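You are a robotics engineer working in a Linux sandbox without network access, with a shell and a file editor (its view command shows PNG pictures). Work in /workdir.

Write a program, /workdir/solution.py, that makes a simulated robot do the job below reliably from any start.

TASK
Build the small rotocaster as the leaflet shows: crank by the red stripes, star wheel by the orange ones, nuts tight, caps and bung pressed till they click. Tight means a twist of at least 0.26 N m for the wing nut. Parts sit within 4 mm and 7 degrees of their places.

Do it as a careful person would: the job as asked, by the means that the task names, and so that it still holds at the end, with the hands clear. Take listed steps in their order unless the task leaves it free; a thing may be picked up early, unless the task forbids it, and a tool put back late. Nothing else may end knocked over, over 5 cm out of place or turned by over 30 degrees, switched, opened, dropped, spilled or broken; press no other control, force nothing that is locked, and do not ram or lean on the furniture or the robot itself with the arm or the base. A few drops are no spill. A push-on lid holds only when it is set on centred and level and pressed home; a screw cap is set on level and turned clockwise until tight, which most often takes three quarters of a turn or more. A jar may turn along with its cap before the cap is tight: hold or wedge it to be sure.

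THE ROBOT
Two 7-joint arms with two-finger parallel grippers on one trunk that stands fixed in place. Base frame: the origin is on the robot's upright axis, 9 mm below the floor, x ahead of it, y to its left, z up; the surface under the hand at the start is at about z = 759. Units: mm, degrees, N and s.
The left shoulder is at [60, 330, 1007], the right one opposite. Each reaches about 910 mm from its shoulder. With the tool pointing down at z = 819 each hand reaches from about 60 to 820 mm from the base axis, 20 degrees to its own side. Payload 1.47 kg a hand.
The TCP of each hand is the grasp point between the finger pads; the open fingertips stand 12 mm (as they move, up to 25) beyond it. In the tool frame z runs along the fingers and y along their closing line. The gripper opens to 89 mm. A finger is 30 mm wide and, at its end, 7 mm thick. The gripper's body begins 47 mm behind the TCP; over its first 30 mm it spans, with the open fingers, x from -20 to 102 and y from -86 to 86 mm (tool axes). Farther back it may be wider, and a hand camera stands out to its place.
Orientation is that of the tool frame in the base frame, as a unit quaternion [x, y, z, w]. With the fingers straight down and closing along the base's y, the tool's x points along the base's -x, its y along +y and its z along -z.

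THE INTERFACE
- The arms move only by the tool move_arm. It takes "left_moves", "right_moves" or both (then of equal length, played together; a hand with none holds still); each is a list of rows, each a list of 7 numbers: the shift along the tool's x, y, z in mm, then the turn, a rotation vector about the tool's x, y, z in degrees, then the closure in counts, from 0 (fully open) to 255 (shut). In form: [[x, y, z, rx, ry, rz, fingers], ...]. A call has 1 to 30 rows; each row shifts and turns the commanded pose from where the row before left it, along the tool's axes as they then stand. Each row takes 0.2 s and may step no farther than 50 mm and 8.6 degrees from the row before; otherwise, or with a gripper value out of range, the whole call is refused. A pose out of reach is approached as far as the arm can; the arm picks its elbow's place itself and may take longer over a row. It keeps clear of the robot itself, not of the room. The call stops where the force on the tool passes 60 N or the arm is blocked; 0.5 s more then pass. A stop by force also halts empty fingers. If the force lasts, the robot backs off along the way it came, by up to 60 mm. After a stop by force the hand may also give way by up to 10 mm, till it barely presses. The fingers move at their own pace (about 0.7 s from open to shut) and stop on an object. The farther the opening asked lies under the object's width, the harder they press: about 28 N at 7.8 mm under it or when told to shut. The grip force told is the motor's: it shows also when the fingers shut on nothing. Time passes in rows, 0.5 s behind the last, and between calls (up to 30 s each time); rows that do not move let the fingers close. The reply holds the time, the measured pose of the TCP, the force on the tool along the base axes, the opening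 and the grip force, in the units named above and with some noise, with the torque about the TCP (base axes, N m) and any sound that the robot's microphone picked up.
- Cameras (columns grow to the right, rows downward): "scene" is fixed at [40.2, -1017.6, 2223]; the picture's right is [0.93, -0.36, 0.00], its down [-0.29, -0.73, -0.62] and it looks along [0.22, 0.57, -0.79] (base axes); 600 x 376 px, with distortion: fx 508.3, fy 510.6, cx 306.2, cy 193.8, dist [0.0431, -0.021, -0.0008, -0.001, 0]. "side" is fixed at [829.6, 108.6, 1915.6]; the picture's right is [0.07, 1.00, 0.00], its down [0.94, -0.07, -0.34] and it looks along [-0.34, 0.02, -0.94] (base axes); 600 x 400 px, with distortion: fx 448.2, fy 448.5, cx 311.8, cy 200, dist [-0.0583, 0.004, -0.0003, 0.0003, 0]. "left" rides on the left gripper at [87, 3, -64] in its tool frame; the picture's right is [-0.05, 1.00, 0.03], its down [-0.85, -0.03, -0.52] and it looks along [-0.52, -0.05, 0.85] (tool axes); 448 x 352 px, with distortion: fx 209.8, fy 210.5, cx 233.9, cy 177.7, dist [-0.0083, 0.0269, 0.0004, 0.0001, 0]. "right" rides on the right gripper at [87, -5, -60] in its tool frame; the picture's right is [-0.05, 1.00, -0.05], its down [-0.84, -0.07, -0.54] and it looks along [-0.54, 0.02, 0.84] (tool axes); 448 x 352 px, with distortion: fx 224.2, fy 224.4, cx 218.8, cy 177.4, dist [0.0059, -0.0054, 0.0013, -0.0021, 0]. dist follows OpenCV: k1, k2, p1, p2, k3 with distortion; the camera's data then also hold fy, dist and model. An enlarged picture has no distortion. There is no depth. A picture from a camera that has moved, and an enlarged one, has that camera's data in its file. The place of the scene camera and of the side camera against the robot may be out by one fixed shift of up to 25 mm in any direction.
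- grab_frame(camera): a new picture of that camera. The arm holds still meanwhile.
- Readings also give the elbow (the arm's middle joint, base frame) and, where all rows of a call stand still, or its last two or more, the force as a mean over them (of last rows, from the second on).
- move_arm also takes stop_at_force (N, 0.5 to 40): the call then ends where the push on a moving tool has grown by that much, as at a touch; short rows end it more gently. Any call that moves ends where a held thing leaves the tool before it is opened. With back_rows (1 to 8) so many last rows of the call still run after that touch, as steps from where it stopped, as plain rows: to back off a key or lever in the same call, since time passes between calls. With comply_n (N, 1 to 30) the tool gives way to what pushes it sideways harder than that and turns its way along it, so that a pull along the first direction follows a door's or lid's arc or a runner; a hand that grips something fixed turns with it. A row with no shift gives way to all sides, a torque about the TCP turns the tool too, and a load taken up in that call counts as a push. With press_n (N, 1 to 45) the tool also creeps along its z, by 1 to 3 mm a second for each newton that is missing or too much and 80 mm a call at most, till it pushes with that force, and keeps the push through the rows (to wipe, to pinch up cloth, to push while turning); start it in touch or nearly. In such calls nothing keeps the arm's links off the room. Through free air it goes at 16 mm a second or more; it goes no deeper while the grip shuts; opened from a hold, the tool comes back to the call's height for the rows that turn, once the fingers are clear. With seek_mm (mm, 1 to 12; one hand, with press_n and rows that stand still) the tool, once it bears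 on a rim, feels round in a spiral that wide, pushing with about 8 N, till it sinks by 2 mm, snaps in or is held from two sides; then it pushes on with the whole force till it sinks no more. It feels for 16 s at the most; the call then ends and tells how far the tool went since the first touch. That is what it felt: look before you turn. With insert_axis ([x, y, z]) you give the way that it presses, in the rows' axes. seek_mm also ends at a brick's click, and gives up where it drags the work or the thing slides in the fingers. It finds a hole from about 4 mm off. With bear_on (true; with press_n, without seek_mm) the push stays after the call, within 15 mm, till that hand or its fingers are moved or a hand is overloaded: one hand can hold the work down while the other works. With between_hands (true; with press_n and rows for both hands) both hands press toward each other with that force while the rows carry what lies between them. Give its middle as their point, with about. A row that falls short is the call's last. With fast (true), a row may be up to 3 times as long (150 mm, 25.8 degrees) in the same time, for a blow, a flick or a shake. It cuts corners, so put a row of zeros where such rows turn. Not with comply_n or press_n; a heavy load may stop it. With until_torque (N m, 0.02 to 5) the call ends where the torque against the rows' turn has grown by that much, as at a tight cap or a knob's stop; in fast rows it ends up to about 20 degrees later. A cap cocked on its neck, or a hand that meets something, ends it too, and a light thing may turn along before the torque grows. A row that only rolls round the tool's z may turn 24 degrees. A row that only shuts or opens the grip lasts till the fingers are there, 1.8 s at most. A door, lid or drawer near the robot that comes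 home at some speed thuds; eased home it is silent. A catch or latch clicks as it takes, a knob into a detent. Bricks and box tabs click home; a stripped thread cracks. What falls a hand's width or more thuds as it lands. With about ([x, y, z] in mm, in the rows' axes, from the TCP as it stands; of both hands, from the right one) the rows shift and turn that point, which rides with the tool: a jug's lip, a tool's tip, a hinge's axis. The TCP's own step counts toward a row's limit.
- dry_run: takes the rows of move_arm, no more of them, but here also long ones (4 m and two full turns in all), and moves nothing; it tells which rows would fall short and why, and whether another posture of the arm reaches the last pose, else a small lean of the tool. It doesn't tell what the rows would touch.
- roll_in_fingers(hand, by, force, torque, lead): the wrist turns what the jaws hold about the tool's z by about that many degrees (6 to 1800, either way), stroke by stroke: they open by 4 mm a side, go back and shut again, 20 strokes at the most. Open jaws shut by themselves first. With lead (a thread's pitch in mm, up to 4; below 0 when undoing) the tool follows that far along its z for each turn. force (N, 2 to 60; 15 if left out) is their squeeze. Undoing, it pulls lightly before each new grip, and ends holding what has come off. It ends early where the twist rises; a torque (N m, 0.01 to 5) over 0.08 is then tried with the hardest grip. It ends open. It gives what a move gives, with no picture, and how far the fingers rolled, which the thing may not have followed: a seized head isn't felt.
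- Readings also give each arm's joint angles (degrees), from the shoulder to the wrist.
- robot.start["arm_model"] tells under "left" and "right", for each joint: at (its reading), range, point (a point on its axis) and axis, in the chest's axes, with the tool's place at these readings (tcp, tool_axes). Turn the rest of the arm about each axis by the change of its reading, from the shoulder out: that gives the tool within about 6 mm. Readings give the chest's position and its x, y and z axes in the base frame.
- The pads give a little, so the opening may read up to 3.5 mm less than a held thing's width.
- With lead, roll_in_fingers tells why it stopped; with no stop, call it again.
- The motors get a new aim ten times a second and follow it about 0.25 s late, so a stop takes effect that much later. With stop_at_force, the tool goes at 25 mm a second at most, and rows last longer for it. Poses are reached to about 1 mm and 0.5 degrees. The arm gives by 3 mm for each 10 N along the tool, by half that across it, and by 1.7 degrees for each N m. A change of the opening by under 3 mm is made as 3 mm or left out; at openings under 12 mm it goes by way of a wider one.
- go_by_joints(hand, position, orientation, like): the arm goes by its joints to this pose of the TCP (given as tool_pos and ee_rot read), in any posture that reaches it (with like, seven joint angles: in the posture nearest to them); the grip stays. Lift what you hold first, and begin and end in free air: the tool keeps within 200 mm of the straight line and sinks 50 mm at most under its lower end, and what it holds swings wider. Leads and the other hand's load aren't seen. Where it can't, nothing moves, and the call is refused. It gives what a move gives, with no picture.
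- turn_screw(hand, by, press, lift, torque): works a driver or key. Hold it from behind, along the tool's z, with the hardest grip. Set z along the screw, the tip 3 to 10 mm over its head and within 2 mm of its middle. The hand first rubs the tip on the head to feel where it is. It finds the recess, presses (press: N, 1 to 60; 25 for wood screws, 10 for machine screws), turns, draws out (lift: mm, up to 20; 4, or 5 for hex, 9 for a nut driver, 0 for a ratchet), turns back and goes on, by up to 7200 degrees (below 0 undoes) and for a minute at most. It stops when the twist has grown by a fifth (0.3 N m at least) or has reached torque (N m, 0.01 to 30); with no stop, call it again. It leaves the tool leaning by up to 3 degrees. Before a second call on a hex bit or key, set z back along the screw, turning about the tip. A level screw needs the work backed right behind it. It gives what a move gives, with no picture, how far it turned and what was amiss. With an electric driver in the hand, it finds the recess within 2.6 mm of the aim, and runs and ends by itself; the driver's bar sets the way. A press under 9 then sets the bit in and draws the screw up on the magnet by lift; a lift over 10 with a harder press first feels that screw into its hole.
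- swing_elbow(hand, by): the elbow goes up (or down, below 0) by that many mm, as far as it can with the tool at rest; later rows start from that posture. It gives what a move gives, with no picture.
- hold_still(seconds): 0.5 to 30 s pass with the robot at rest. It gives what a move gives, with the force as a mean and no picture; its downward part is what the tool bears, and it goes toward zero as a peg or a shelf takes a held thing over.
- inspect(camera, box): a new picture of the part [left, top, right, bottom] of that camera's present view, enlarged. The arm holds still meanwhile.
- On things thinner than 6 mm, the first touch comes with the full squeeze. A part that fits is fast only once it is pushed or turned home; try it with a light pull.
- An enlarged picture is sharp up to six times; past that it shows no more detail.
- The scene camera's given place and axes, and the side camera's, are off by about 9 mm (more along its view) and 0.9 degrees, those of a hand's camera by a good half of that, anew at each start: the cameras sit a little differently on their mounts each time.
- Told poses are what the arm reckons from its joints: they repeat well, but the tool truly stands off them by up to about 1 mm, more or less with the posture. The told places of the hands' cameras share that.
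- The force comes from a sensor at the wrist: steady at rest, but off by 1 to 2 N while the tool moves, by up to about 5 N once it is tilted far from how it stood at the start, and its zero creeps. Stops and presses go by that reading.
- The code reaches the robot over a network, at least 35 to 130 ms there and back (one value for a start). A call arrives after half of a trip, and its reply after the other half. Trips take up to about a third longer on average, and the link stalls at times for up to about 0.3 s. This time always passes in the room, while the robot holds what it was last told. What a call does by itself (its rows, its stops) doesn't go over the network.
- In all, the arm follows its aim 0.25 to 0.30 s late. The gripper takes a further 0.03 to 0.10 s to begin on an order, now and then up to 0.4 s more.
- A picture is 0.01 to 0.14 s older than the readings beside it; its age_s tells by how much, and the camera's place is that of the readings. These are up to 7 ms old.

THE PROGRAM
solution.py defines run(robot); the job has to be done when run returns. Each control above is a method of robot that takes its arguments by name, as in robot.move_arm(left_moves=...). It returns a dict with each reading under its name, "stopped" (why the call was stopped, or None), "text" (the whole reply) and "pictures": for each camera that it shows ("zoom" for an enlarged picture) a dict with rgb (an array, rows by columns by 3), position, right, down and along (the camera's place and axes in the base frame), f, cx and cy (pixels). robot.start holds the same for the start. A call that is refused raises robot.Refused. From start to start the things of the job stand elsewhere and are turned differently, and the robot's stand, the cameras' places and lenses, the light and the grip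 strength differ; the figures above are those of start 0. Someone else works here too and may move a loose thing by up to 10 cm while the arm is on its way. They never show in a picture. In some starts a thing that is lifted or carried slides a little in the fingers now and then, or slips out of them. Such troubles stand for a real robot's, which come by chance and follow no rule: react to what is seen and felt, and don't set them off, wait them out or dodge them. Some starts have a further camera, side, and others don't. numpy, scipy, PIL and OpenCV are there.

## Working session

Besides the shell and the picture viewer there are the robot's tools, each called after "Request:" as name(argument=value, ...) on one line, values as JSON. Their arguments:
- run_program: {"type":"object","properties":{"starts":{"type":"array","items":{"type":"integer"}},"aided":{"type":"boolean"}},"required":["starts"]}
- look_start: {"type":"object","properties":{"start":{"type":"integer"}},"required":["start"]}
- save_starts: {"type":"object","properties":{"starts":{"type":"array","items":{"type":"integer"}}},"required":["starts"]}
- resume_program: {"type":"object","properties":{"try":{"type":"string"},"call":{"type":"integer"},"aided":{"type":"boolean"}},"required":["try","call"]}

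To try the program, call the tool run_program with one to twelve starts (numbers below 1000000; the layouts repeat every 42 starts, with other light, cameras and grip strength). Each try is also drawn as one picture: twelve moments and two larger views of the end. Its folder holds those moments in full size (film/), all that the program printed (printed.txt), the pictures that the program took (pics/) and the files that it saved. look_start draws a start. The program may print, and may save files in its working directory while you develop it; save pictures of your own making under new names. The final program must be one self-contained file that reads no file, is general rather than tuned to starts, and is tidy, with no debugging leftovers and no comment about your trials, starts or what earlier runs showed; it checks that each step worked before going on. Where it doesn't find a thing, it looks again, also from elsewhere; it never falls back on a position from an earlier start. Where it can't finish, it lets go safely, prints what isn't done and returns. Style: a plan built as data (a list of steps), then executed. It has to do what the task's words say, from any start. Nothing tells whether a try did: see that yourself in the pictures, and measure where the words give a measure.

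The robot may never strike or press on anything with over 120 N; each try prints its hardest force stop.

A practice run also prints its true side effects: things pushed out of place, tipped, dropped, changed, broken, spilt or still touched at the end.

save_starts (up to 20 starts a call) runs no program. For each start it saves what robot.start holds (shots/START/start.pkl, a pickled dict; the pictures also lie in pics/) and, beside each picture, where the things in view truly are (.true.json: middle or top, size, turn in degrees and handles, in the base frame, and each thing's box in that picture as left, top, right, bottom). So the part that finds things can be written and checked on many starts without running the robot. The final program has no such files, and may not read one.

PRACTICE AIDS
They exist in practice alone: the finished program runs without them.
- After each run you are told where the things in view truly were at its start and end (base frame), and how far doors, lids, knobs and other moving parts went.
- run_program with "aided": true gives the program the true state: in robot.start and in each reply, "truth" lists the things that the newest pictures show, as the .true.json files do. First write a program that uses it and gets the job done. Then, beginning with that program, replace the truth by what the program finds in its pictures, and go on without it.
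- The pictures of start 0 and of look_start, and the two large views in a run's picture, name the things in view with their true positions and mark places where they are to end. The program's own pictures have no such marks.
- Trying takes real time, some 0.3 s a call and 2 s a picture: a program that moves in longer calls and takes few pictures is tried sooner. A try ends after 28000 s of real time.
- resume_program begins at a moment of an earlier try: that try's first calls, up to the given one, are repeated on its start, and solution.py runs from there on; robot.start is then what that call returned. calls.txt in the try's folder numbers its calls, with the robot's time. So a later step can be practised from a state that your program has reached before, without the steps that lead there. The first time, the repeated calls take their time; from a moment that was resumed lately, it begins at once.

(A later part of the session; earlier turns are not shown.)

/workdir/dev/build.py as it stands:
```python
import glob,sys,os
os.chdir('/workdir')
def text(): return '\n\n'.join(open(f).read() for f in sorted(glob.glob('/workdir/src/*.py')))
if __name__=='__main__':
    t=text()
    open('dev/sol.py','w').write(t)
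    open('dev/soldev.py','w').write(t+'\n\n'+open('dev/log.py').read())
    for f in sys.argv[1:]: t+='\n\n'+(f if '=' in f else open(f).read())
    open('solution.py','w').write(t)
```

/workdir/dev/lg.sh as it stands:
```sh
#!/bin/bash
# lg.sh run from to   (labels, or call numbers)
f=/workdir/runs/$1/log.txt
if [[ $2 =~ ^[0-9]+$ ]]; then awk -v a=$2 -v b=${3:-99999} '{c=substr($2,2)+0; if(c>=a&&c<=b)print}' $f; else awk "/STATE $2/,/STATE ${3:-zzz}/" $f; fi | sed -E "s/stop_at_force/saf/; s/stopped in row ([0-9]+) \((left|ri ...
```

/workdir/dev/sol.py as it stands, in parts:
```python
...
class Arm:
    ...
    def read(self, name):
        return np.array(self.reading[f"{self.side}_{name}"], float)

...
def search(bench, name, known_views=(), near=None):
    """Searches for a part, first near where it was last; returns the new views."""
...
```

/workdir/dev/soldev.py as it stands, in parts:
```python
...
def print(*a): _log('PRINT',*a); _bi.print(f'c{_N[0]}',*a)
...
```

Request:
resume_program(try="034_start103", call=482)

```text
start 103: the program ran to its end; ended at 912 s after 99 calls; force stops 0; side effects: none; picture: runs/036_start103/film.png
truly, at the start (base frame, mm): caster base board middle [490.0, 44.0, 768.0], turned -82.0 degrees; upright middle [684.0, -152.0, 826.0], turned 178.0 degrees; frame rest middle [370.0, 548.0, 806.0], turned 116.0 degrees; upright middle [682.0, -213.0, 826.0], turned 178.0 degrees; frame rest middle [707.0, 296.0, 806.0], turned -137.0 degrees; striker peg middle [671.0, -495.0, 770.0], turned -104.0 degrees; outer frame middle [807.0, 475.0, 760.0], turned 139.0 degrees; inner frame middle [350.0, 377.0, 781.0], turned 76.0 degrees; star wheel middle [597.0, -311.0, 768.0], turned -134.0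 degrees; crank middle [348.0, -471.0, 755.0], turned -52.0 degrees; lower mould half middle [575.0, -489.0, 760.0], turned -102.0 degrees; upper mould half middle [324.0, 40.0, 757.0], turned -61.0 degrees; clamp batten middle [339.0, -280.0, 751.0], turned -67.0 degrees; blue bearing cap middle [325.0, -142.0, 753.0], turned -88.0 degrees; blue bearing cap middle [494.0, -431.0, 753.0], turned -133.0 degrees; black bearing cap middle [335.0, -38.0, 753.0], turned 61.0 degrees
truly, at the end (base frame, mm): caster base board middle [490.0, 44.0, 768.0], turned -82.0 degrees; upright middle [471.0, 174.0, 827.0], turned -172.0 degrees; frame rest middle [559.0, 54.0, 815.0], turned -81.0 degrees; upright middle [509.0, -87.0, 827.0], turned -172.0 degrees; frame rest middle [422.0, 34.0, 815.0], turned 98.0 degrees; striker peg middle [493.0, 22.0, 777.0], turned 176.0 degrees; outer frame middle [492.0, 32.0, 890.0], turned -82.0 degrees; inner frame middle [481.0, 41.0, 910.0], turned -82.0 degrees; star wheel middle [597.0, -311.0, 768.0], turned -134.0 degrees; crank middle [348.0, -471.0, 755.0], turned -52.0 degrees; lower mould half middle [575.0, -489.0, 760.0], turned -102.0 degrees; upper mould half middle [324.0, 40.0, 757.0], turned -61.0 degrees; clamp batten middle [339.0, -280.0, 751.0], turned -67.0 degrees; blue bearing cap middle [471.0, 174.0, 901.0], turned 7.0 degrees; blue bearing cap middle [509.0, -87.0, 901.0], turned -171.0 degrees; black bearing cap middle [569.0, 54.0, 901.0], turned 99.0 degrees
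c581 tep.label==UNTIL: raise RuntimeError('until')
                          ^^^^^^^^^^^^^^^^^^^^^^^^^^^
RuntimeError: until

c581 real 796 cpu 21 pics 11
```

```bash
cd /workdir; dev/lg.sh 036_start103 540 900 | grep "SHORT\|SWEEP\|saf: 4\|CHECK\|PRINT\|snap" | cut -c1-130 | head -20
```

```text
[c555 p8] SHORT 1.17
[c564 p10] CHECK 1 True [-.1 .9 2.9 -.6 .3 .3]
[c572 p10] l {saf: 4} TOUCH [569. 53.5 936.6] F [-.3 .7 .6] M [-.12 -.04 .] g .0
[c575 p10] l {p28} {heard: snap} [571. 53.5 935.2] F [-4.7 3.5 28.8] M [.12 .22 .05] g .0
[c581 p11] CHECK 1 True [.7 -.1 1.7 . -.1 .5]
[c581 p11] PRINT tep.label==UNTIL: raise RuntimeError(until)
[c581 p11] PRINT real 796 cpu 21 pics 11
```

```bash
cd /workdir; dev/lg.sh 034_start103 476 530 | cut -c1-130; echo; dev/lg.sh 036_start103 482 530 | grep "take\|set_d" | cut -c1-130; python3 - <<'E'
import re
t=open('/workdir/runs/034_start103/texts.txt').read()
for c in list(range(476,483))+list(range(502,543)):
    m=re.search(rf'^{c} (.*?)(?=^{c+1} )',t,re.S|re.M)
    r=re.findall(r'left_(?:tool_pos|contact_force): (.*)',m[1])
    if r: print(c,m[1][:4],*[x.replace(', ',' ') for x in r],end=' | ')
E
```

```text
[c476 p92] l {p36} {heard: snap} [412.2 30.1 934.9] F [-6.7 6.1 37.] M [.06 .13 .01] g .0
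[c477 p92] l {p1} [408.9 33.2 935.1] F [-.3 .1 .3] M [-.04 -.09 .] g .0
[c482 p93] host outer frame [1.8 -.6 .2] [-. -.1 .1] sup .88
[c482 p93] CHECK [-.1 -.8 1.8 -1.7 .6 .1]
[c482 p93] == STATE plain-side frame cap
[c482 p93] take black cap right 3.99 [0, 0] w 38.95 [335. -38. 753.]
[c483 p93] go_b l
[c485 p93] go_b r
[c486 p94] sight black cap [.2 -.5 .] [-. . .8] sup .82
[c493 p94] set_down [325. -80. 759.]
[c495 p94] go_b r
[c497 p95] hand black cap [-.2 -.2 -.1] [. .6 -.] sup .88
[c500 p95] r {saf: 2.5} TOUCH [302.8 -79.7 774.] F [.7 . -.1] M [.02 .09 -.01] g 39.7
[c503 p95] take black cap left 39.29 [60, 30] w 38.95 [315. -80. 753.]
[c504 p95] go_b r
[c505 p95] go_b r
[c507 p95] go_b l
[c508 p95] go_b l
[c509 p96] sight black cap [-.3 -.7 -.6] [1.5 -. -.8] sup .81
[c516 p96] set_down [315. -80. 752.]
[c518 p96] go_b l
[c519 p96] go_b l
[c520 p97] hand black cap [1.4 .4 -.6] [-.8 -.6 .4] sup .85
[c523 p97] l {saf: 2.5} TOUCH [313.5 -61.3 774.9] F [-.1 .6 .4] M [-.09 -.01 -.01] g 39.7
[c526 p97] take black cap left .69 [0, 0] w 38.95 [314. -81. 756.]
[c528 p97] go_b l
[c529 p97] go_b l
[c530 p98] sight black cap [.1 1. .] [-. . -.3] sup .87

[c482 p0] take black cap right 3.99 [0, 0] w 38.95 [335. -38. 753.]
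[c491 p1] set_down [325. -80. 759.]
[c503 p2] take black cap left 38.77 [60, 30] w 38.95 [314. -79. 753.]
[c516 p3] set_down [315. -80. 752.]
[c528 p4] take black cap left .69 [0, 0] w 38.95 [313. -80. 756.]
476 move [412.2 30.1 934.9] [-6.7 6.1 37.0] | 477 move [408.9 33.2 935.1] [-0.3 0.1 0.3] | 478 move [408.9 33.2 935.1] [-0.3 0.3 0.2] | 479 move [408.6 33.4 949.8] [-0.1 0.3 0.2] | 480 move [408.9 33.4 970.1] [-0.8 0.4 0.2] | 481 move [408.6 33.1 1004.8] [-0.6 0.7 -0.2] | 502 move [280.0 679.9 1120.0] [-0.2 0.6 0.2] | 503 move [280.0 679.8 1120.0] [-0.5 0.7 0.1] | 504 go_b [280.0 679.8 1120.0] [-0.3 0.3 0.6] | 505 go_b [280.4 679.4 1120.0] [-0.2 0.9 0.0] | 506 move [280.1 679.7 1120.0] [0.0 0.8 0.0] | 507 go_b [386.5 -2.9 1059.3] [0.4 1.0 0.3] | 508 go_b [299.7 -79.7 1039.9] [0.4 1.0 0.3] | 510 move [297.9 -79.2 795.0] [0.2 0.6 0.3] | 511 move [299.2 -79.7 794.8] [0.0 0.7 0.2] | 512 move [299.1 -79.7 794.9] [0.3 0.5 0.2] | 513 move [298.8 -78.8 795.7] [0.4 0.8 0.5] | 514 move [298.6 -78.7 774.2] [0.1 0.8 0.3] | 515 move [298.6 -78.9 774.5] [0.3 0.9 0.2] | 516 move [298.3 -79.0 804.5] [0.2 0.9 -0.2] | 517 move [299.0 -78.5 1062.2] [0.5 1.0 0.0] | 518 go_b [242.0 -54.1 982.2] [0.0 0.7 0.3] | 519 go_b [314.7 -58.7 886.5] [-0.5 0.6 0.1] | 521 move [314.4 -59.9 886.6] [0.1 0.6 0.2] | 522 move [313.6 -61.6 783.1] [0.0 0.5 -0.1] | 523 move [313.5 -61.3 774.9] [-0.1 0.6 0.4] | 524 move [313.2 -61.4 774.8] [-0.1 0.7 0.2] | 525 move [313.1 -62.0 794.6] [-0.4 0.5 -0.1] | 526 move [313.4 -61.4 884.5] [-0.2 1.0 0.1] | 527 move [313.3 -61.2 891.9] [0.1 0.8 0.2] | 528 go_b [299.6 -82.1 923.4] [-0.1 1.0 0.4] | 529 go_b [314.2 -80.4 887.8] [-0.3 0.6 0.4] | 531 move [313.6 -80.1 797.3] [-0.2 0.9 0.1] | 532 move [312.2 -80.3 798.2] [-0.3 1.0 0.2] | 533 move [312.8 -81.3 799.3] [-0.1 0.9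 0.3] | 534 move [313.4 -79.9 799.0] [0.1 0.8 0.2] | 535 move [313.3 -80.5 776.2] [-0.3 0.7 0.4] | 536 move [313.2 -80.4 776.3] [-0.2 0.5 0.5] | 537 move [312.9 -80.4 806.5] [-0.2 0.9 0.3] | 538 move [313.0 -81.0 829.2] [-0.1 0.8 0.0] | 539 move [403.3 -64.4 1005.8] [0.0 1.0 0.3] | 540 go_b [522.0 4.0 1041.7] [-0.2 0.7 0.0] | 541 move [569.5 54.0 983.5] [-0.4 0.7 0.0] | 
```

```bash
cd /workdir && python3 dev/build.py dev/log.py "_LIMIT=12000"
```

```text
(no output)
```

Request:
run_program(starts=[20,21,22,23,24,25,26,27,28,29,30,31])

```text
start 20: the program ran to its end; ended at 1812 s after 1088 calls; force stops 0; side effects: none; picture: runs/037_start20/film.png
truly, at the start (base frame, mm): caster base board middle [499.0, 202.0, 776.0], turned 175.0 degrees; upright middle [712.0, -147.0, 837.0], turned -170.0 degrees; frame rest middle [300.0, 662.0, 816.0], turned -73.0 degrees; upright middle [723.0, -209.0, 837.0], turned -170.0 degrees; frame rest middle [537.0, 379.0, 816.0], turned 20.0 degrees; striker peg middle [578.0, -208.0, 778.0], turned -106.0 degrees; outer frame middle [633.0, 641.0, 768.0], turned 124.0 degrees; inner frame middle [329.0, 458.0, 790.0], turned 26.0 degrees; star wheel middle [606.0, -262.0, 776.0], turned 114.0 degrees; crank middle [452.0, -21.0, 763.0], turned 1.0 degrees; lower mould half middle [481.0, -480.0, 768.0], turned -16.0 degrees; upper mould half middle [597.0, -459.0, 765.0], turned -127.0 degrees; clamp batten middle [323.0, -344.0, 759.0], turned 128.0 degrees; blue bearing cap middle [643.0, -317.0, 761.0], turned -81.0 degrees; blue bearing cap middle [533.0, -274.0, 761.0], turned 121.0 degrees; black bearing cap middle [553.0, -154.0, 761.0], turned -139.0 degrees
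truly, at the end (base frame, mm): caster base board middle [499.0, 202.0, 776.0], turned 175.0 degrees; upright middle [362.0, 212.0, 838.0], turned -94.0 degrees; frame rest middle [505.0, 274.0, 826.0], turned -4.0 degrees; upright middle [636.0, 190.0, 838.0], turned -95.0 degrees; frame rest middle [494.0, 129.0, 826.0], turned -5.0 degrees; striker peg middle [476.0, 204.0, 786.0], turned 74.0 degrees; outer frame middle [489.0, 202.0, 903.0], turned 175.0 degrees; inner frame middle [501.0, 211.0, 925.0], turned 175.0 degrees; star wheel middle [509.0, 304.0, 907.0], turned 73.0 degrees; crank middle [323.0, 244.0, 905.0], turned 175.0 degrees; lower mould half middle [500.0, 199.0, 909.0], turned -5.0 degrees; upper mould half middle [500.0, 199.0, 929.0], turned -5.0 degrees; clamp batten middle [500.0, 200.0, 946.0], turned -5.0 degrees; blue bearing cap middle [636.0, 190.0, 915.0], turned -95.0 degrees; blue bearing cap middle [362.0, 212.0, 915.0], turned 87.0 degrees; black bearing cap middle [507.0, 283.0, 915.0], turned -5.0 degrees
c1088 The rotocaster is built.
c1088 real 2859 cpu 156 pics 167

start 21: the program ran to its end; ended at 1720 s after 1105 calls; force stops 0; side effects: none; picture: runs/037_start21/film.png
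truly, at the start (base frame, mm): caster base board middle [569.0, -5.0, 773.0], turned 158.0 degrees; upright middle [746.0, -395.0, 830.0], turned 147.0 degrees; frame rest middle [547.0, 429.0, 811.0], turned 91.0 degrees; upright middle [713.0, -445.0, 830.0], turned -33.0 degrees; frame rest middle [475.0, 551.0, 811.0], turned -39.0 degrees; striker peg middle [526.0, -426.0, 775.0], turned 171.0 degrees; outer frame middle [774.0, 440.0, 765.0], turned -117.0 degrees; inner frame middle [540.0, 295.0, 786.0], turned 86.0 degrees; star wheel middle [679.0, -496.0, 791.0], turned 57.0 degrees; crank middle [299.0, -84.0, 760.0], turned -13.0 degrees; lower mould half middle [282.0, -313.0, 765.0], turned -172.0 degrees; upper mould half middle [374.0, -584.0, 762.0], turned 72.0 degrees; clamp batten middle [337.0, -445.0, 756.0], turned -172.0 degrees; black bearing cap middle [704.0, -245.0, 758.0], turned 49.0 degrees; black bearing cap middle [420.0, -336.0, 758.0], turned -11.0 degrees; blue bearing cap middle [565.0, -254.0, 758.0], turned 137.0 degrees
truly, at the end (base frame, mm): caster base board middle [570.0, -5.0, 773.0], turned 158.0 degrees; upright middle [691.0, -54.0, 832.0], turned -112.0 degrees; frame rest middle [596.0, 59.0, 820.0], turned 158.0 degrees; upright middle [448.0, 44.0, 831.0], turned 68.0 degrees; frame rest middle [544.0, -69.0, 820.0], turned -22.0 degrees; outer frame middle [561.0, -1.0, 894.0], turned 158.0 degrees; inner frame middle [575.0, 5.0, 914.0], turned 158.0 degrees; star wheel middle [608.0, 87.0, 897.0], turned 158.0 degrees; crank middle [422.0, 83.0, 896.0], turned 158.0 degrees; lower mould half middle [571.0, -4.0, 899.0], turned -22.0 degrees; upper mould half middle [570.0, -5.0, 919.0], turned 158.0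 degrees; clamp batten middle [571.0, -5.0, 935.0], turned -23.0 degrees; black bearing cap middle [691.0, -54.0, 905.0], turned 69.0 degrees; black bearing cap middle [448.0, 44.0, 905.0], turned 67.0 degrees; blue bearing cap middle [600.0, 67.0, 905.0], turned -22.0 degrees; blue bearing cap middle [541.0, -78.0, 905.0], turned 159.0 degrees
c1104 The rotocaster is built.
c1104 real 3095 cpu 117 pics 170

start 22: the program ran to its end; ended at 2016 s after 1238 calls; force stops 1, the hardest at 65 N; side effects: none; picture: runs/037_start22/film.png
truly, at the start (base frame, mm): caster base board middle [496.0, 111.0, 780.0], turned 10.0 degrees; upright middle [604.0, -276.0, 838.0], turned -179.0 degrees; frame rest middle [314.0, 568.0, 818.0], turned -9.0 degrees; upright middle [604.0, -336.0, 838.0], turned -179.0 degrees; frame rest middle [752.0, 366.0, 818.0], turned -41.0 degrees; striker peg middle [730.0, -382.0, 782.0], turned 120.0 degrees; outer frame middle [715.0, 558.0, 773.0], turned 22.0 degrees; inner frame middle [485.0, 344.0, 793.0], turned -87.0 degrees; star wheel middle [605.0, -397.0, 798.0], turned 91.0 degrees; crank middle [384.0, -425.0, 768.0], turned 73.0 degrees; lower mould half middle [271.0, -243.0, 772.0], turned 126.0 degrees; upper mould half middle [387.0, -540.0, 770.0], turned -3.0 degrees; clamp batten middle [284.0, -444.0, 764.0], turned -117.0 degrees; black bearing cap middle [419.0, -338.0, 766.0], turned 74.0 degrees; black bearing cap middle [459.0, -454.0, 766.0], turned -74.0 degrees; blue bearing cap middle [427.0, -84.0, 766.0], turned 78.0 degrees
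truly, at the end (base frame, mm): caster base board middle [496.0, 111.0, 780.0], turned 10.0 degrees; upright middle [368.0, 88.0, 839.0], turned -80.0 degrees; frame rest middle [509.0, 44.0, 827.0], turned -171.0 degrees; upright middle [625.0, 134.0, 839.0], turned 100.0 degrees; frame rest middle [485.0, 178.0, 827.0], turned -170.0 degrees; striker peg middle [518.0, 115.0, 789.0], turned 130.0 degrees; outer frame middle [508.0, 114.0, 901.0], turned 10.0 degrees; inner frame middle [499.0, 102.0, 922.0], turned 10.0 degrees; star wheel middle [515.0, 14.0, 905.0], turned -170.0 degrees; crank middle [671.0, 116.0, 903.0], turned 10.0 degrees; lower mould half middle [498.0, 112.0, 906.0], turned 10.0 degrees; upper mould half middle [498.0, 112.0, 926.0], turned 10.0 degrees; clamp batten middle [498.0, 112.0, 942.0], turned -170.0 degrees; black bearing cap middle [368.0, 88.0, 912.0], turned 100.0 degrees; black bearing cap middle [625.0, 134.0, 912.0], turned 100.0 degrees; blue bearing cap middle [511.0, 35.0, 912.0], turned -170.0 degrees
c241 outer frame: the outer frame isn't where it was
c532 orange-side frame cap: the blue cap didn't click
c902 second wing nut: the wing nut has slipped out of the fingers
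c943 second wing nut: the wing nut has slipped out of the fingers
c1230 The rotocaster is built.
c1230 real 2921 cpu 206 pics 202

start 23: the program ran to its end; ended at 1926 s after 1173 calls; force stops 0; side effects: none; picture: runs/037_start23/film.png
truly, at the start (base frame, mm): caster base board middle [587.0, 88.0, 771.0], turned -158.0 degrees; upright middle [759.0, -239.0, 825.0], turned 178.0 degrees; frame rest middle [567.0, 513.0, 807.0], turned -115.0 degrees; upright middle [756.0, -297.0, 825.0], turned 178.0 degrees; frame rest middle [305.0, 618.0, 807.0], turned -87.0 degrees; striker peg middle [489.0, -354.0, 773.0], turned 47.0 degrees; outer frame middle [820.0, 476.0, 763.0], turned 58.0 degrees; inner frame middle [386.0, 356.0, 783.0], turned -91.0 degrees; star wheel middle [838.0, -357.0, 771.0], turned -96.0 degrees; crank middle [720.0, -512.0, 759.0], turned -131.0 degrees; lower mould half middle [535.0, -135.0, 763.0], turned 89.0 degrees; upper mould half middle [519.0, -523.0, 761.0], turned -106.0 degrees; clamp batten middle [397.0, -412.0, 755.0], turned 167.0 degrees; black bearing cap middle [591.0, -345.0, 757.0], turned -77.0 degrees; black bearing cap middle [345.0, -266.0, 757.0], turned 171.0 degrees; blue bearing cap middle [489.0, -281.0, 757.0], turned -69.0 degrees
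truly, at the end (base frame, mm): caster base board middle [587.0, 88.0, 771.0], turned -158.0 degrees; upright middle [702.0, 135.0, 826.0], turned 112.0 degrees; frame rest middle [612.0, 28.0, 815.0], turned 22.0 degrees; upright middle [472.0, 42.0, 826.0], turned -68.0 degrees; frame rest middle [564.0, 148.0, 815.0], turned 22.0 degrees; striker peg middle [568.0, 81.0, 779.0], turned -48.0 degrees; outer frame middle [579.0, 85.0, 885.0], turned -158.0 degrees; inner frame middle [585.0, 97.0, 905.0], turned -158.0 degrees; star wheel middle [554.0, 175.0, 889.0], turned 22.0 degrees; crank middle [429.0, 52.0, 887.0], turned -158.0 degrees; lower mould half middle [589.0, 88.0, 890.0], turned -158.0 degrees; upper mould half middle [589.0, 87.0, 909.0], turned 21.0 degrees; clamp batten middle [588.0, 87.0, 924.0], turned -158.0 degrees; black bearing cap middle [702.0, 135.0, 896.0], turned 112.0 degrees; black bearing cap middle [472.0, 42.0, 896.0], turned 112.0 degrees; blue bearing cap middle [616.0, 20.0, 896.0], turned -158.0 degrees
c1161 The rotocaster is built.
c1161 real 3163 cpu 149 pics 172

start 24: the program ran to its end; ended at 2206 s after 1408 calls; force stops 0; side effects: none; picture: runs/037_start24/film.png
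truly, at the start (base frame, mm): caster base board middle [455.0, 124.0, 777.0], turned -172.0 degrees; upright middle [713.0, -138.0, 832.0], turned -177.0 degrees; frame rest middle [297.0, 594.0, 813.0], turned -156.0 degrees; upright middle [716.0, -195.0, 832.0], turned -177.0 degrees; frame rest middle [497.0, 635.0, 813.0], turned 117.0 degrees; striker peg middle [669.0, -537.0, 779.0], turned 66.0 degrees; outer frame middle [670.0, 485.0, 770.0], turned 69.0 degrees; inner frame middle [409.0, 417.0, 790.0], turned -128.0 degrees; star wheel middle [810.0, -319.0, 777.0], turned 25.0 degrees; crank middle [302.0, -52.0, 766.0], turned 157.0 degrees; lower mould half middle [492.0, -425.0, 770.0], turned -68.0 degrees; upper mould half middle [439.0, -544.0, 767.0], turned -62.0 degrees; clamp batten middle [429.0, -114.0, 762.0], turned -81.0 degrees; blue bearing cap middle [546.0, -220.0, 764.0], turned -100.0 degrees; blue bearing cap middle [415.0, -286.0, 764.0], turned -30.0 degrees; black bearing cap middle [513.0, -284.0, 764.0], turned 127.0 degrees
truly, at the end (base frame, mm): caster base board middle [455.0, 124.0, 777.0], turned -172.0 degrees; upright middle [578.0, 142.0, 833.0], turned -82.0 degrees; frame rest middle [465.0, 60.0, 822.0], turned -172.0 degrees; upright middle [333.0, 107.0, 833.0], turned 98.0 degrees; frame rest middle [446.0, 189.0, 822.0], turned -172.0 degrees; striker peg middle [435.0, 121.0, 786.0], turned -104.0 degrees; outer frame middle [446.0, 123.0, 892.0], turned -172.0 degrees; inner frame middle [454.0, 135.0, 911.0], turned -172.0 degrees; star wheel middle [443.0, 218.0, 895.0], turned -172.0 degrees; crank middle [292.0, 126.0, 893.0], turned -172.0 degrees; lower mould half middle [456.0, 125.0, 897.0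], turned 8.0 degrees; upper mould half middle [456.0, 125.0, 915.0], turned 7.0 degrees; clamp batten middle [457.0, 125.0, 930.0], turned 7.0 degrees; blue bearing cap middle [333.0, 107.0, 902.0], turned 98.0 degrees; blue bearing cap middle [578.0, 142.0, 902.0], turned 99.0 degrees; black bearing cap middle [446.0, 197.0, 902.0], turned 8.0 degrees
c289 red-side upright: the upright won't go in
c420 outer frame: the outer frame has slipped out of the fingers
c444 outer frame: the outer frame has slipped out of the fingers
c466 outer frame: the outer frame has slipped out of the fingers
c624 plain-side upright's cap: the blue cap has shifted too far in the fingers
c872 crank: the fingers met something on their way round the crank
c881 crank: the fingers met something on their way round the crank
c1407 The rotocaster is built.
c1407 real 3507 cpu 170 pics 217

start 25: the program ran to its end; ended at 1947 s after 1279 calls; force stops 0; side effects: none; picture: runs/037_start25/film.png
truly, at the start (base frame, mm): caster base board middle [522.0, 11.0, 780.0], turned 88.0 degrees; upright middle [714.0, -223.0, 838.0], turned -176.0 degrees; frame rest middle [579.0, 487.0, 818.0], turned -52.0 degrees; upright middle [718.0, -283.0, 838.0], turned -176.0 degrees; frame rest middle [606.0, 331.0, 818.0], turned 102.0 degrees; striker peg middle [245.0, -409.0, 782.0], turned 120.0 degrees; outer frame middle [753.0, 407.0, 773.0], turned 98.0 degrees; inner frame middle [410.0, 377.0, 793.0], turned -177.0 degrees; star wheel middle [819.0, -385.0, 766.0], turned 68.0 degrees; crank middle [308.0, -35.0, 768.0], turned 143.0 degrees; lower mould half middle [291.0, -289.0, 772.0], turned 103.0 degrees; upper mould half middle [401.0, -383.0, 770.0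], turned -44.0 degrees; clamp batten middle [439.0, -238.0, 764.0], turned -102.0 degrees; black bearing cap middle [484.0, -324.0, 766.0], turned -47.0 degrees; black bearing cap middle [350.0, -155.0, 766.0], turned 95.0 degrees; blue bearing cap middle [557.0, -345.0, 769.0], turned -59.0 degrees
truly, at the end (base frame, mm): caster base board middle [522.0, 11.0, 780.0], turned 88.0 degrees; upright middle [517.0, -120.0, 839.0], turned 178.0 degrees; frame rest middle [453.0, 14.0, 827.0], turned -93.0 degrees; upright middle [527.0, 142.0, 839.0], turned 178.0 degrees; frame rest middle [590.0, 9.0, 827.0], turned 87.0 degrees; striker peg middle [523.0, 33.0, 789.0], turned -171.0 degrees; outer frame middle [522.0, 23.0, 901.0], turned 88.0 degrees; inner frame middle [532.0, 12.0, 922.0], turned 88.0 degrees; star wheel middle [620.0, 8.0, 905.0], turned -92.0 degrees; crank middle [555.0, 182.0, 903.0], turned 88.0 degrees; lower mould half middle [521.0, 12.0, 907.0], turned -93.0 degrees; upper mould half middle [521.0, 12.0, 926.0], turned -92.0 degrees; clamp batten middle [521.0, 12.0, 942.0], turned -92.0 degrees; black bearing cap middle [517.0, -120.0, 913.0], turned 178.0 degrees; black bearing cap middle [527.0, 142.0, 913.0], turned -2.0 degrees; blue bearing cap middle [601.0, 9.0, 913.0], turned -93.0 degrees
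c689 crank: the crank won't go in
c1279 The rotocaster is built.
c1279 real 3099 cpu 152 pics 191

start 26: the program ran to its end; ended at 1810 s after 1149 calls; force stops 0; side effects: none; picture: runs/037_start26/film.png
truly, at the start (base frame, mm): caster base board middle [567.0, 100.0, 762.0], turned -86.0 degrees; upright middle [777.0, -172.0, 819.0], turned 170.0 degrees; frame rest middle [373.0, 565.0, 799.0], turned 17.0 degrees; upright middle [767.0, -230.0, 819.0], turned 170.0 degrees; frame rest middle [408.0, 702.0, 799.0], turned -139.0 degrees; striker peg middle [597.0, -260.0, 764.0], turned 8.0 degrees; outer frame middle [721.0, 601.0, 755.0], turned 89.0 degrees; inner frame middle [502.0, 396.0, 775.0], turned 3.0 degrees; star wheel middle [684.0, -288.0, 762.0], turned -14.0 degrees; crank middle [622.0, -94.0, 750.0], turned 59.0 degrees; lower mould half middle [354.0, 100.0, 754.0], turned 60.0 degrees; upper mould half middle [454.0, -402.0, 752.0], turned -73.0 degrees; clamp batten middle [356.0, -273.0, 746.0], turned 114.0 degrees; blue bearing cap middle [648.0, -236.0, 748.0], turned -66.0 degrees; blue bearing cap middle [498.0, -158.0, 748.0], turned -166.0 degrees; black bearing cap middle [564.0, -273.0, 748.0], turned 118.0 degrees
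truly, at the end (base frame, mm): caster base board middle [569.0, 101.0, 762.0], turned -86.0 degrees; upright middle [560.0, 228.0, 820.0], turned -176.0 degrees; frame rest middle [502.0, 96.0, 808.0], turned -86.0 degrees; upright middle [578.0, -28.0, 820.0], turned -176.0 degrees; frame rest middle [637.0, 105.0, 808.0], turned -86.0 degrees; striker peg middle [571.0, 78.0, 771.0], turned -138.0 degrees; outer frame middle [569.0, 90.0, 881.0], turned -86.0 degrees; inner frame middle [560.0, 100.0, 901.0], turned -86.0 degrees; star wheel middle [472.0, 94.0, 884.0], turned -86.0 degrees; crank middle [554.0, -69.0, 883.0], turned -86.0 degrees; lower mould half middle [570.0, 100.0, 886.0], turned -86.0 degrees; upper mould half middle [570.0, 100.0, 905.0], turned 93.0 degrees; clamp batten middle [570.0, 100.0, 921.0], turned -87.0 degrees; blue bearing cap middle [578.0, -28.0, 892.0], turned -176.0 degrees; blue bearing cap middle [560.0, 228.0, 892.0], turned 4.0 degrees; black bearing cap middle [646.0, 106.0, 892.0], turned -86.0 degrees
c232 outer frame: the outer frame isn't where it was
c1139 The rotocaster is built.
c1139 real 2896 cpu 136 pics 177

start 27: the program ran to its end; ended at 1845 s after 1141 calls; force stops 0; side effects: none; picture: runs/037_start27/film.png
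truly, at the start (base frame, mm): caster base board middle [561.0, -33.0, 779.0], turned 74.0 degrees; upright middle [686.0, -247.0, 838.0], turned 172.0 degrees; frame rest middle [537.0, 654.0, 818.0], turned 57.0 degrees; upright middle [677.0, -309.0, 838.0], turned 172.0 degrees; frame rest middle [297.0, 523.0, 818.0], turned 136.0 degrees; striker peg middle [360.0, -186.0, 781.0], turned 13.0 degrees; outer frame middle [616.0, 359.0, 771.0], turned 93.0 degrees; inner frame middle [414.0, 378.0, 792.0], turned -169.0 degrees; star wheel middle [591.0, -325.0, 779.0], turned 81.0 degrees; crank middle [367.0, -284.0, 766.0], turned 35.0 degrees; lower mould half middle [395.0, -434.0, 771.0], turned 153.0 degrees; upper mould half middle [294.0, -468.0, 768.0], turned 170.0 degrees; clamp batten middle [335.0, -35.0, 762.0], turned -109.0 degrees; blue bearing cap middle [462.0, -226.0, 764.0], turned -161.0 degrees; blue bearing cap middle [554.0, -409.0, 764.0], turned 150.0 degrees; black bearing cap middle [566.0, -256.0, 764.0], turned 20.0 degrees
truly, at the end (base frame, mm): caster base board middle [560.0, -32.0, 779.0], turned 74.0 degrees; upright middle [599.0, 97.0, 839.0], turned 164.0 degrees; frame rest middle [493.0, -13.0, 827.0], turned -106.0 degrees; upright middle [523.0, -162.0, 839.0], turned -16.0 degrees; frame rest middle [628.0, -52.0, 827.0], turned -107.0 degrees; striker peg middle [567.0, -10.0, 788.0], turned 78.0 degrees; outer frame middle [564.0, -21.0, 904.0], turned 74.0 degrees; inner frame middle [571.0, -34.0, 925.0], turned 73.0 degrees; star wheel middle [659.0, -60.0, 907.0], turned 74.0 degrees; crank middle [637.0, 130.0, 906.0], turned 74.0 degrees; lower mould half middle [561.0, -31.0, 909.0], turned -106.0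 degrees; upper mould half middle [560.0, -31.0, 929.0], turned -106.0 degrees; clamp batten middle [560.0, -30.0, 946.0], turned 73.0 degrees; blue bearing cap middle [523.0, -162.0, 915.0], turned 164.0 degrees; blue bearing cap middle [599.0, 97.0, 915.0], turned -16.0 degrees; black bearing cap middle [639.0, -54.0, 915.0], turned 73.0 degrees
c689 lower mould: the lower mould has slipped out of the fingers
c1141 The rotocaster is built.
c1141 real 2944 cpu 185 pics 180

start 28: the program ran to its end; ended at 1679 s after 1097 calls; force stops 0; side effects: none; picture: runs/037_start28/film.png
truly, at the start (base frame, mm): caster base board middle [458.0, 5.0, 781.0], turned -169.0 degrees; upright middle [714.0, -277.0, 841.0], turned -174.0 degrees; frame rest middle [321.0, 418.0, 820.0], turned 22.0 degrees; upright middle [721.0, -339.0, 841.0], turned -174.0 degrees; frame rest middle [439.0, 454.0, 820.0], turned -80.0 degrees; striker peg middle [327.0, -557.0, 783.0], turned 38.0 degrees; outer frame middle [696.0, 428.0, 773.0], turned -171.0 degrees; inner frame middle [354.0, 232.0, 794.0], turned -108.0 degrees; star wheel middle [798.0, -396.0, 781.0], turned 81.0 degrees; crank middle [512.0, -225.0, 768.0], turned 154.0 degrees; lower mould half middle [513.0, -381.0, 772.0], turned -41.0 degrees; upper mould half middle [541.0, -493.0, 770.0], turned 83.0 degrees; clamp batten middle [374.0, -447.0, 764.0], turned -176.0 degrees; blue bearing cap middle [608.0, -465.0, 766.0], turned -62.0 degrees; blue bearing cap middle [594.0, -319.0, 766.0], turned -73.0 degrees; black bearing cap middle [635.0, -294.0, 766.0], turned 115.0 degrees
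truly, at the end (base frame, mm): caster base board middle [458.0, 5.0, 781.0], turned -169.0 degrees; upright middle [591.0, 31.0, 842.0], turned -79.0 degrees; frame rest middle [472.0, -64.0, 829.0], turned -169.0 degrees; upright middle [325.0, -20.0, 842.0], turned -79.0 degrees; frame rest middle [445.0, 76.0, 829.0], turned 11.0 degrees; striker peg middle [435.0, 1.0, 790.0], turned -137.0 degrees; outer frame middle [448.0, 4.0, 906.0], turned -169.0 degrees; inner frame middle [456.0, 18.0, 927.0], turned -169.0 degrees; star wheel middle [438.0, 109.0, 910.0], turned -169.0 degrees; crank middle [280.0, -1.0, 908.0], turned -169.0 degrees; lower mould half middle [458.0, 7.0, 912.0], turned 11.0 degrees; upper mould half middle [458.0, 7.0, 932.0], turned 11.0 degrees; clamp batten middle [458.0, 7.0, 948.0], turned -169.0 degrees; blue bearing cap middle [325.0, -21.0, 918.0], turned 102.0 degrees; blue bearing cap middle [591.0, 31.0, 918.0], turned 101.0 degrees; black bearing cap middle [474.0, -74.0, 918.0], turned -169.0 degrees
c1097 The rotocaster is built.
c1097 real 2863 cpu 109 pics 167

start 29: the program ran to its end; ended at 1834 s after 1135 calls; force stops 2, the hardest at 60 N; side effects: none; picture: runs/037_start29/film.png
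truly, at the start (base frame, mm): caster base board middle [566.0, 21.0, 770.0], turned -10.0 degrees; upright middle [693.0, -258.0, 830.0], turned 165.0 degrees; frame rest middle [357.0, 543.0, 809.0], turned -169.0 degrees; upright middle [677.0, -318.0, 830.0], turned 165.0 degrees; frame rest middle [484.0, 508.0, 809.0], turned 52.0 degrees; striker peg middle [561.0, -442.0, 772.0], turned 12.0 degrees; outer frame middle [789.0, 450.0, 762.0], turned -163.0 degrees; inner frame middle [450.0, 341.0, 784.0], turned -177.0 degrees; star wheel middle [759.0, -398.0, 770.0], turned -172.0 degrees; crank middle [488.0, -235.0, 757.0], turned 55.0 degrees; lower mould half middle [423.0, -374.0, 762.0], turned -110.0 degrees; upper mould half middle [392.0, -521.0, 759.0], turned 42.0 degrees; clamp batten middle [332.0, 92.0, 753.0], turned -77.0 degrees; black bearing cap middle [563.0, -208.0, 755.0], turned -104.0 degrees; black bearing cap middle [541.0, -357.0, 755.0], turned -86.0 degrees; blue bearing cap middle [576.0, -333.0, 755.0], turned -86.0 degrees
truly, at the end (base frame, mm): caster base board middle [566.0, 21.0, 770.0], turned -10.0 degrees; upright middle [434.0, 45.0, 831.0], turned -100.0 degrees; frame rest middle [554.0, -48.0, 819.0], turned 169.0 degrees; upright middle [699.0, -3.0, 831.0], turned -100.0 degrees; frame rest middle [579.0, 91.0, 819.0], turned -10.0 degrees; striker peg middle [589.0, 17.0, 779.0], turned 3.0 degrees; outer frame middle [578.0, 19.0, 895.0], turned -10.0 degrees; inner frame middle [566.0, 10.0, 916.0], turned -10.0 degrees; star wheel middle [549.0, -82.0, 898.0], turned 170.0 degrees; crank middle [736.0, -37.0, 897.0], turned -10.0 degrees; lower mould half middle [568.0, 20.0, 900.0], turned 170.0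 degrees; upper mould half middle [568.0, 20.0, 920.0], turned -10.0 degrees; clamp batten middle [568.0, 21.0, 937.0], turned 170.0 degrees; black bearing cap middle [699.0, -3.0, 906.0], turned 79.0 degrees; black bearing cap middle [434.0, 45.0, 906.0], turned 80.0 degrees; blue bearing cap middle [553.0, -58.0, 906.0], turned 170.0 degrees
c1131 The rotocaster is built.
c1131 real 2865 cpu 146 pics 169

start 30: the program ran to its end; ended at 888 s after 461 calls; force stops 0; side effects: none; picture: runs/037_start30/film.png
truly, at the start (base frame, mm): caster base board middle [554.0, 121.0, 775.0], turned 82.0 degrees; upright middle [682.0, -139.0, 837.0], turned -175.0 degrees; frame rest middle [538.0, 775.0, 815.0], turned 15.0 degrees; upright middle [688.0, -203.0, 837.0], turned -175.0 degrees; frame rest middle [549.0, 628.0, 815.0], turned 82.0 degrees; striker peg middle [629.0, -380.0, 777.0], turned 55.0 degrees; outer frame middle [902.0, 513.0, 767.0], turned -57.0 degrees; inner frame middle [516.0, 458.0, 789.0], turned -123.0 degrees; star wheel middle [776.0, -283.0, 775.0], turned 161.0 degrees; crank middle [743.0, -44.0, 761.0], turned -169.0 degrees; lower mould half middle [378.0, -382.0, 766.0], turned 65.0 degrees; upper mould half middle [474.0, -443.0, 764.0], turned 74.0 degrees; clamp batten middle [340.0, -227.0, 757.0], turned 97.0 degrees; blue bearing cap middle [587.0, -265.0, 759.0], turned -112.0 degrees; blue bearing cap middle [450.0, -245.0, 759.0], turned -105.0 degrees; black bearing cap middle [411.0, -90.0, 759.0], turned 111.0 degrees
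truly, at the end (base frame, mm): caster base board middle [554.0, 121.0, 775.0], turned 82.0 degrees; upright middle [574.0, 260.0, 838.0], turned 172.0 degrees; frame rest middle [482.0, 131.0, 825.0], turned -98.0 degrees; upright middle [535.0, -17.0, 838.0], turned 172.0 degrees; frame rest middle [627.0, 111.0, 825.0], turned 82.0 degrees; striker peg middle [557.0, 145.0, 784.0], turned 176.0 degrees; outer frame middle [902.0, 513.0, 767.0], turned -57.0 degrees; inner frame middle [516.0, 458.0, 789.0], turned -123.0 degrees; star wheel middle [776.0, -283.0, 775.0], turned 161.0 degrees; crank middle [743.0, -44.0, 761.0], turned -169.0 degrees; lower mould half middle [378.0, -382.0, 766.0], turned 65.0 degrees; upper mould half middle [474.0, -443.0, 764.0], turned 74.0 degrees; clamp batten middle [340.0, -227.0, 757.0], turned 97.0 degrees; blue bearing cap middle [587.0, -265.0, 759.0], turned -112.0 degrees; blue bearing cap middle [450.0, -245.0, 759.0], turned -105.0 degrees; black bearing cap middle [411.0, -90.0, 759.0], turned 111.0 degrees
c233 outer frame: no outer frame lies so that it can be taken
c249 outer frame: no outer frame lies so that it can be taken
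c263 outer frame: no outer frame lies so that it can be taken
c277 outer frame: no outer frame lies so that it can be taken
c370 outer frame: no outer frame lies so that it can be taken
c414 outer frame: no outer frame lies so that it can be taken
c458 outer frame: no outer frame lies so that it can be taken
c461 Not done: outer frame, inner frame, red-side upright's cap, plain-side upright's cap, orange-side frame cap, plain-side frame cap, crank, star wheel, lower mould, upper mould, batten, first wing nut, second wing nut, bung
c461 real 1130 cpu 235 pics 157

start 31: the program ran to its end; ended at 2270 s after 1188 calls; force stops 0; side effects: none; picture: runs/037_start31/film.png
truly, at the start (base frame, mm): caster base board middle [624.0, 20.0, 767.0], turned -14.0 degrees; upright middle [722.0, -341.0, 823.0], turned 173.0 degrees; frame rest middle [477.0, 504.0, 804.0], turned -91.0 degrees; upright middle [715.0, -399.0, 823.0], turned 171.0 degrees; frame rest middle [692.0, 587.0, 804.0], turned -89.0 degrees; striker peg middle [363.0, -508.0, 769.0], turned -177.0 degrees; outer frame middle [824.0, 389.0, 760.0], turned 83.0 degrees; inner frame middle [519.0, 288.0, 780.0], turned 138.0 degrees; star wheel middle [708.0, -458.0, 784.0], turned 83.0 degrees; crank middle [400.0, 1.0, 755.0], turned -92.0 degrees; lower mould half middle [718.0, -263.0, 759.0], turned 148.0 degrees; upper mould half middle [380.0, -411.0, 757.0], turned 125.0 degrees; clamp batten middle [458.0, -172.0, 751.0], turned -145.0 degrees; blue bearing cap middle [594.0, -194.0, 756.0], turned -137.0 degrees; blue bearing cap middle [366.0, -185.0, 753.0], turned 56.0 degrees; black bearing cap middle [512.0, -297.0, 753.0], turned -106.0 degrees
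truly, at the end (base frame, mm): caster base board middle [625.0, 20.0, 767.0], turned -14.0 degrees; upright middle [503.0, 50.0, 824.0], turned -104.0 degrees; frame rest middle [608.0, -44.0, 812.0], turned -14.0 degrees; upright middle [747.0, -11.0, 824.0], turned 76.0 degrees; frame rest middle [641.0, 84.0, 812.0], turned 165.0 degrees; striker peg middle [645.0, 15.0, 776.0], turned 163.0 degrees; outer frame middle [633.0, 17.0, 883.0], turned -14.0 degrees; inner frame middle [621.0, 11.0, 903.0], turned -14.0 degrees; star wheel middle [600.0, -72.0, 887.0], turned 166.0 degrees; crank middle [777.0, -45.0, 885.0], turned -14.0 degrees; lower mould half middle [624.0, 20.0, 889.0], turned -14.0 degrees; upper mould half middle [624.0, 20.0, 907.0], turned -14.0 degrees; clamp batten middle [623.0, 20.0, 923.0], turned 166.0 degrees; blue bearing cap middle [747.0, -11.0, 894.0], turned -103.0 degrees; blue bearing cap middle [503.0, 50.0, 894.0], turned 76.0 degrees; black bearing cap middle [642.0, 93.0, 894.0], turned -14.0 degrees
c678 first wing nut: no wing nut lies so that it can be taken
c701 first wing nut: no wing nut lies so that it can be taken
c723 first wing nut: no wing nut lies so that it can be taken
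c899 first wing nut: no wing nut lies so that it can be taken
c1037 first wing nut: no wing nut lies so that it can be taken
c1141 first wing nut: no wing nut lies so that it can be taken
c1185 first wing nut: no wing nut lies so that it can be taken
c1188 Not done: first wing nut, second wing nut, bung, crank, star wheel
c1188 real 2705 cpu 576 pics 356
```

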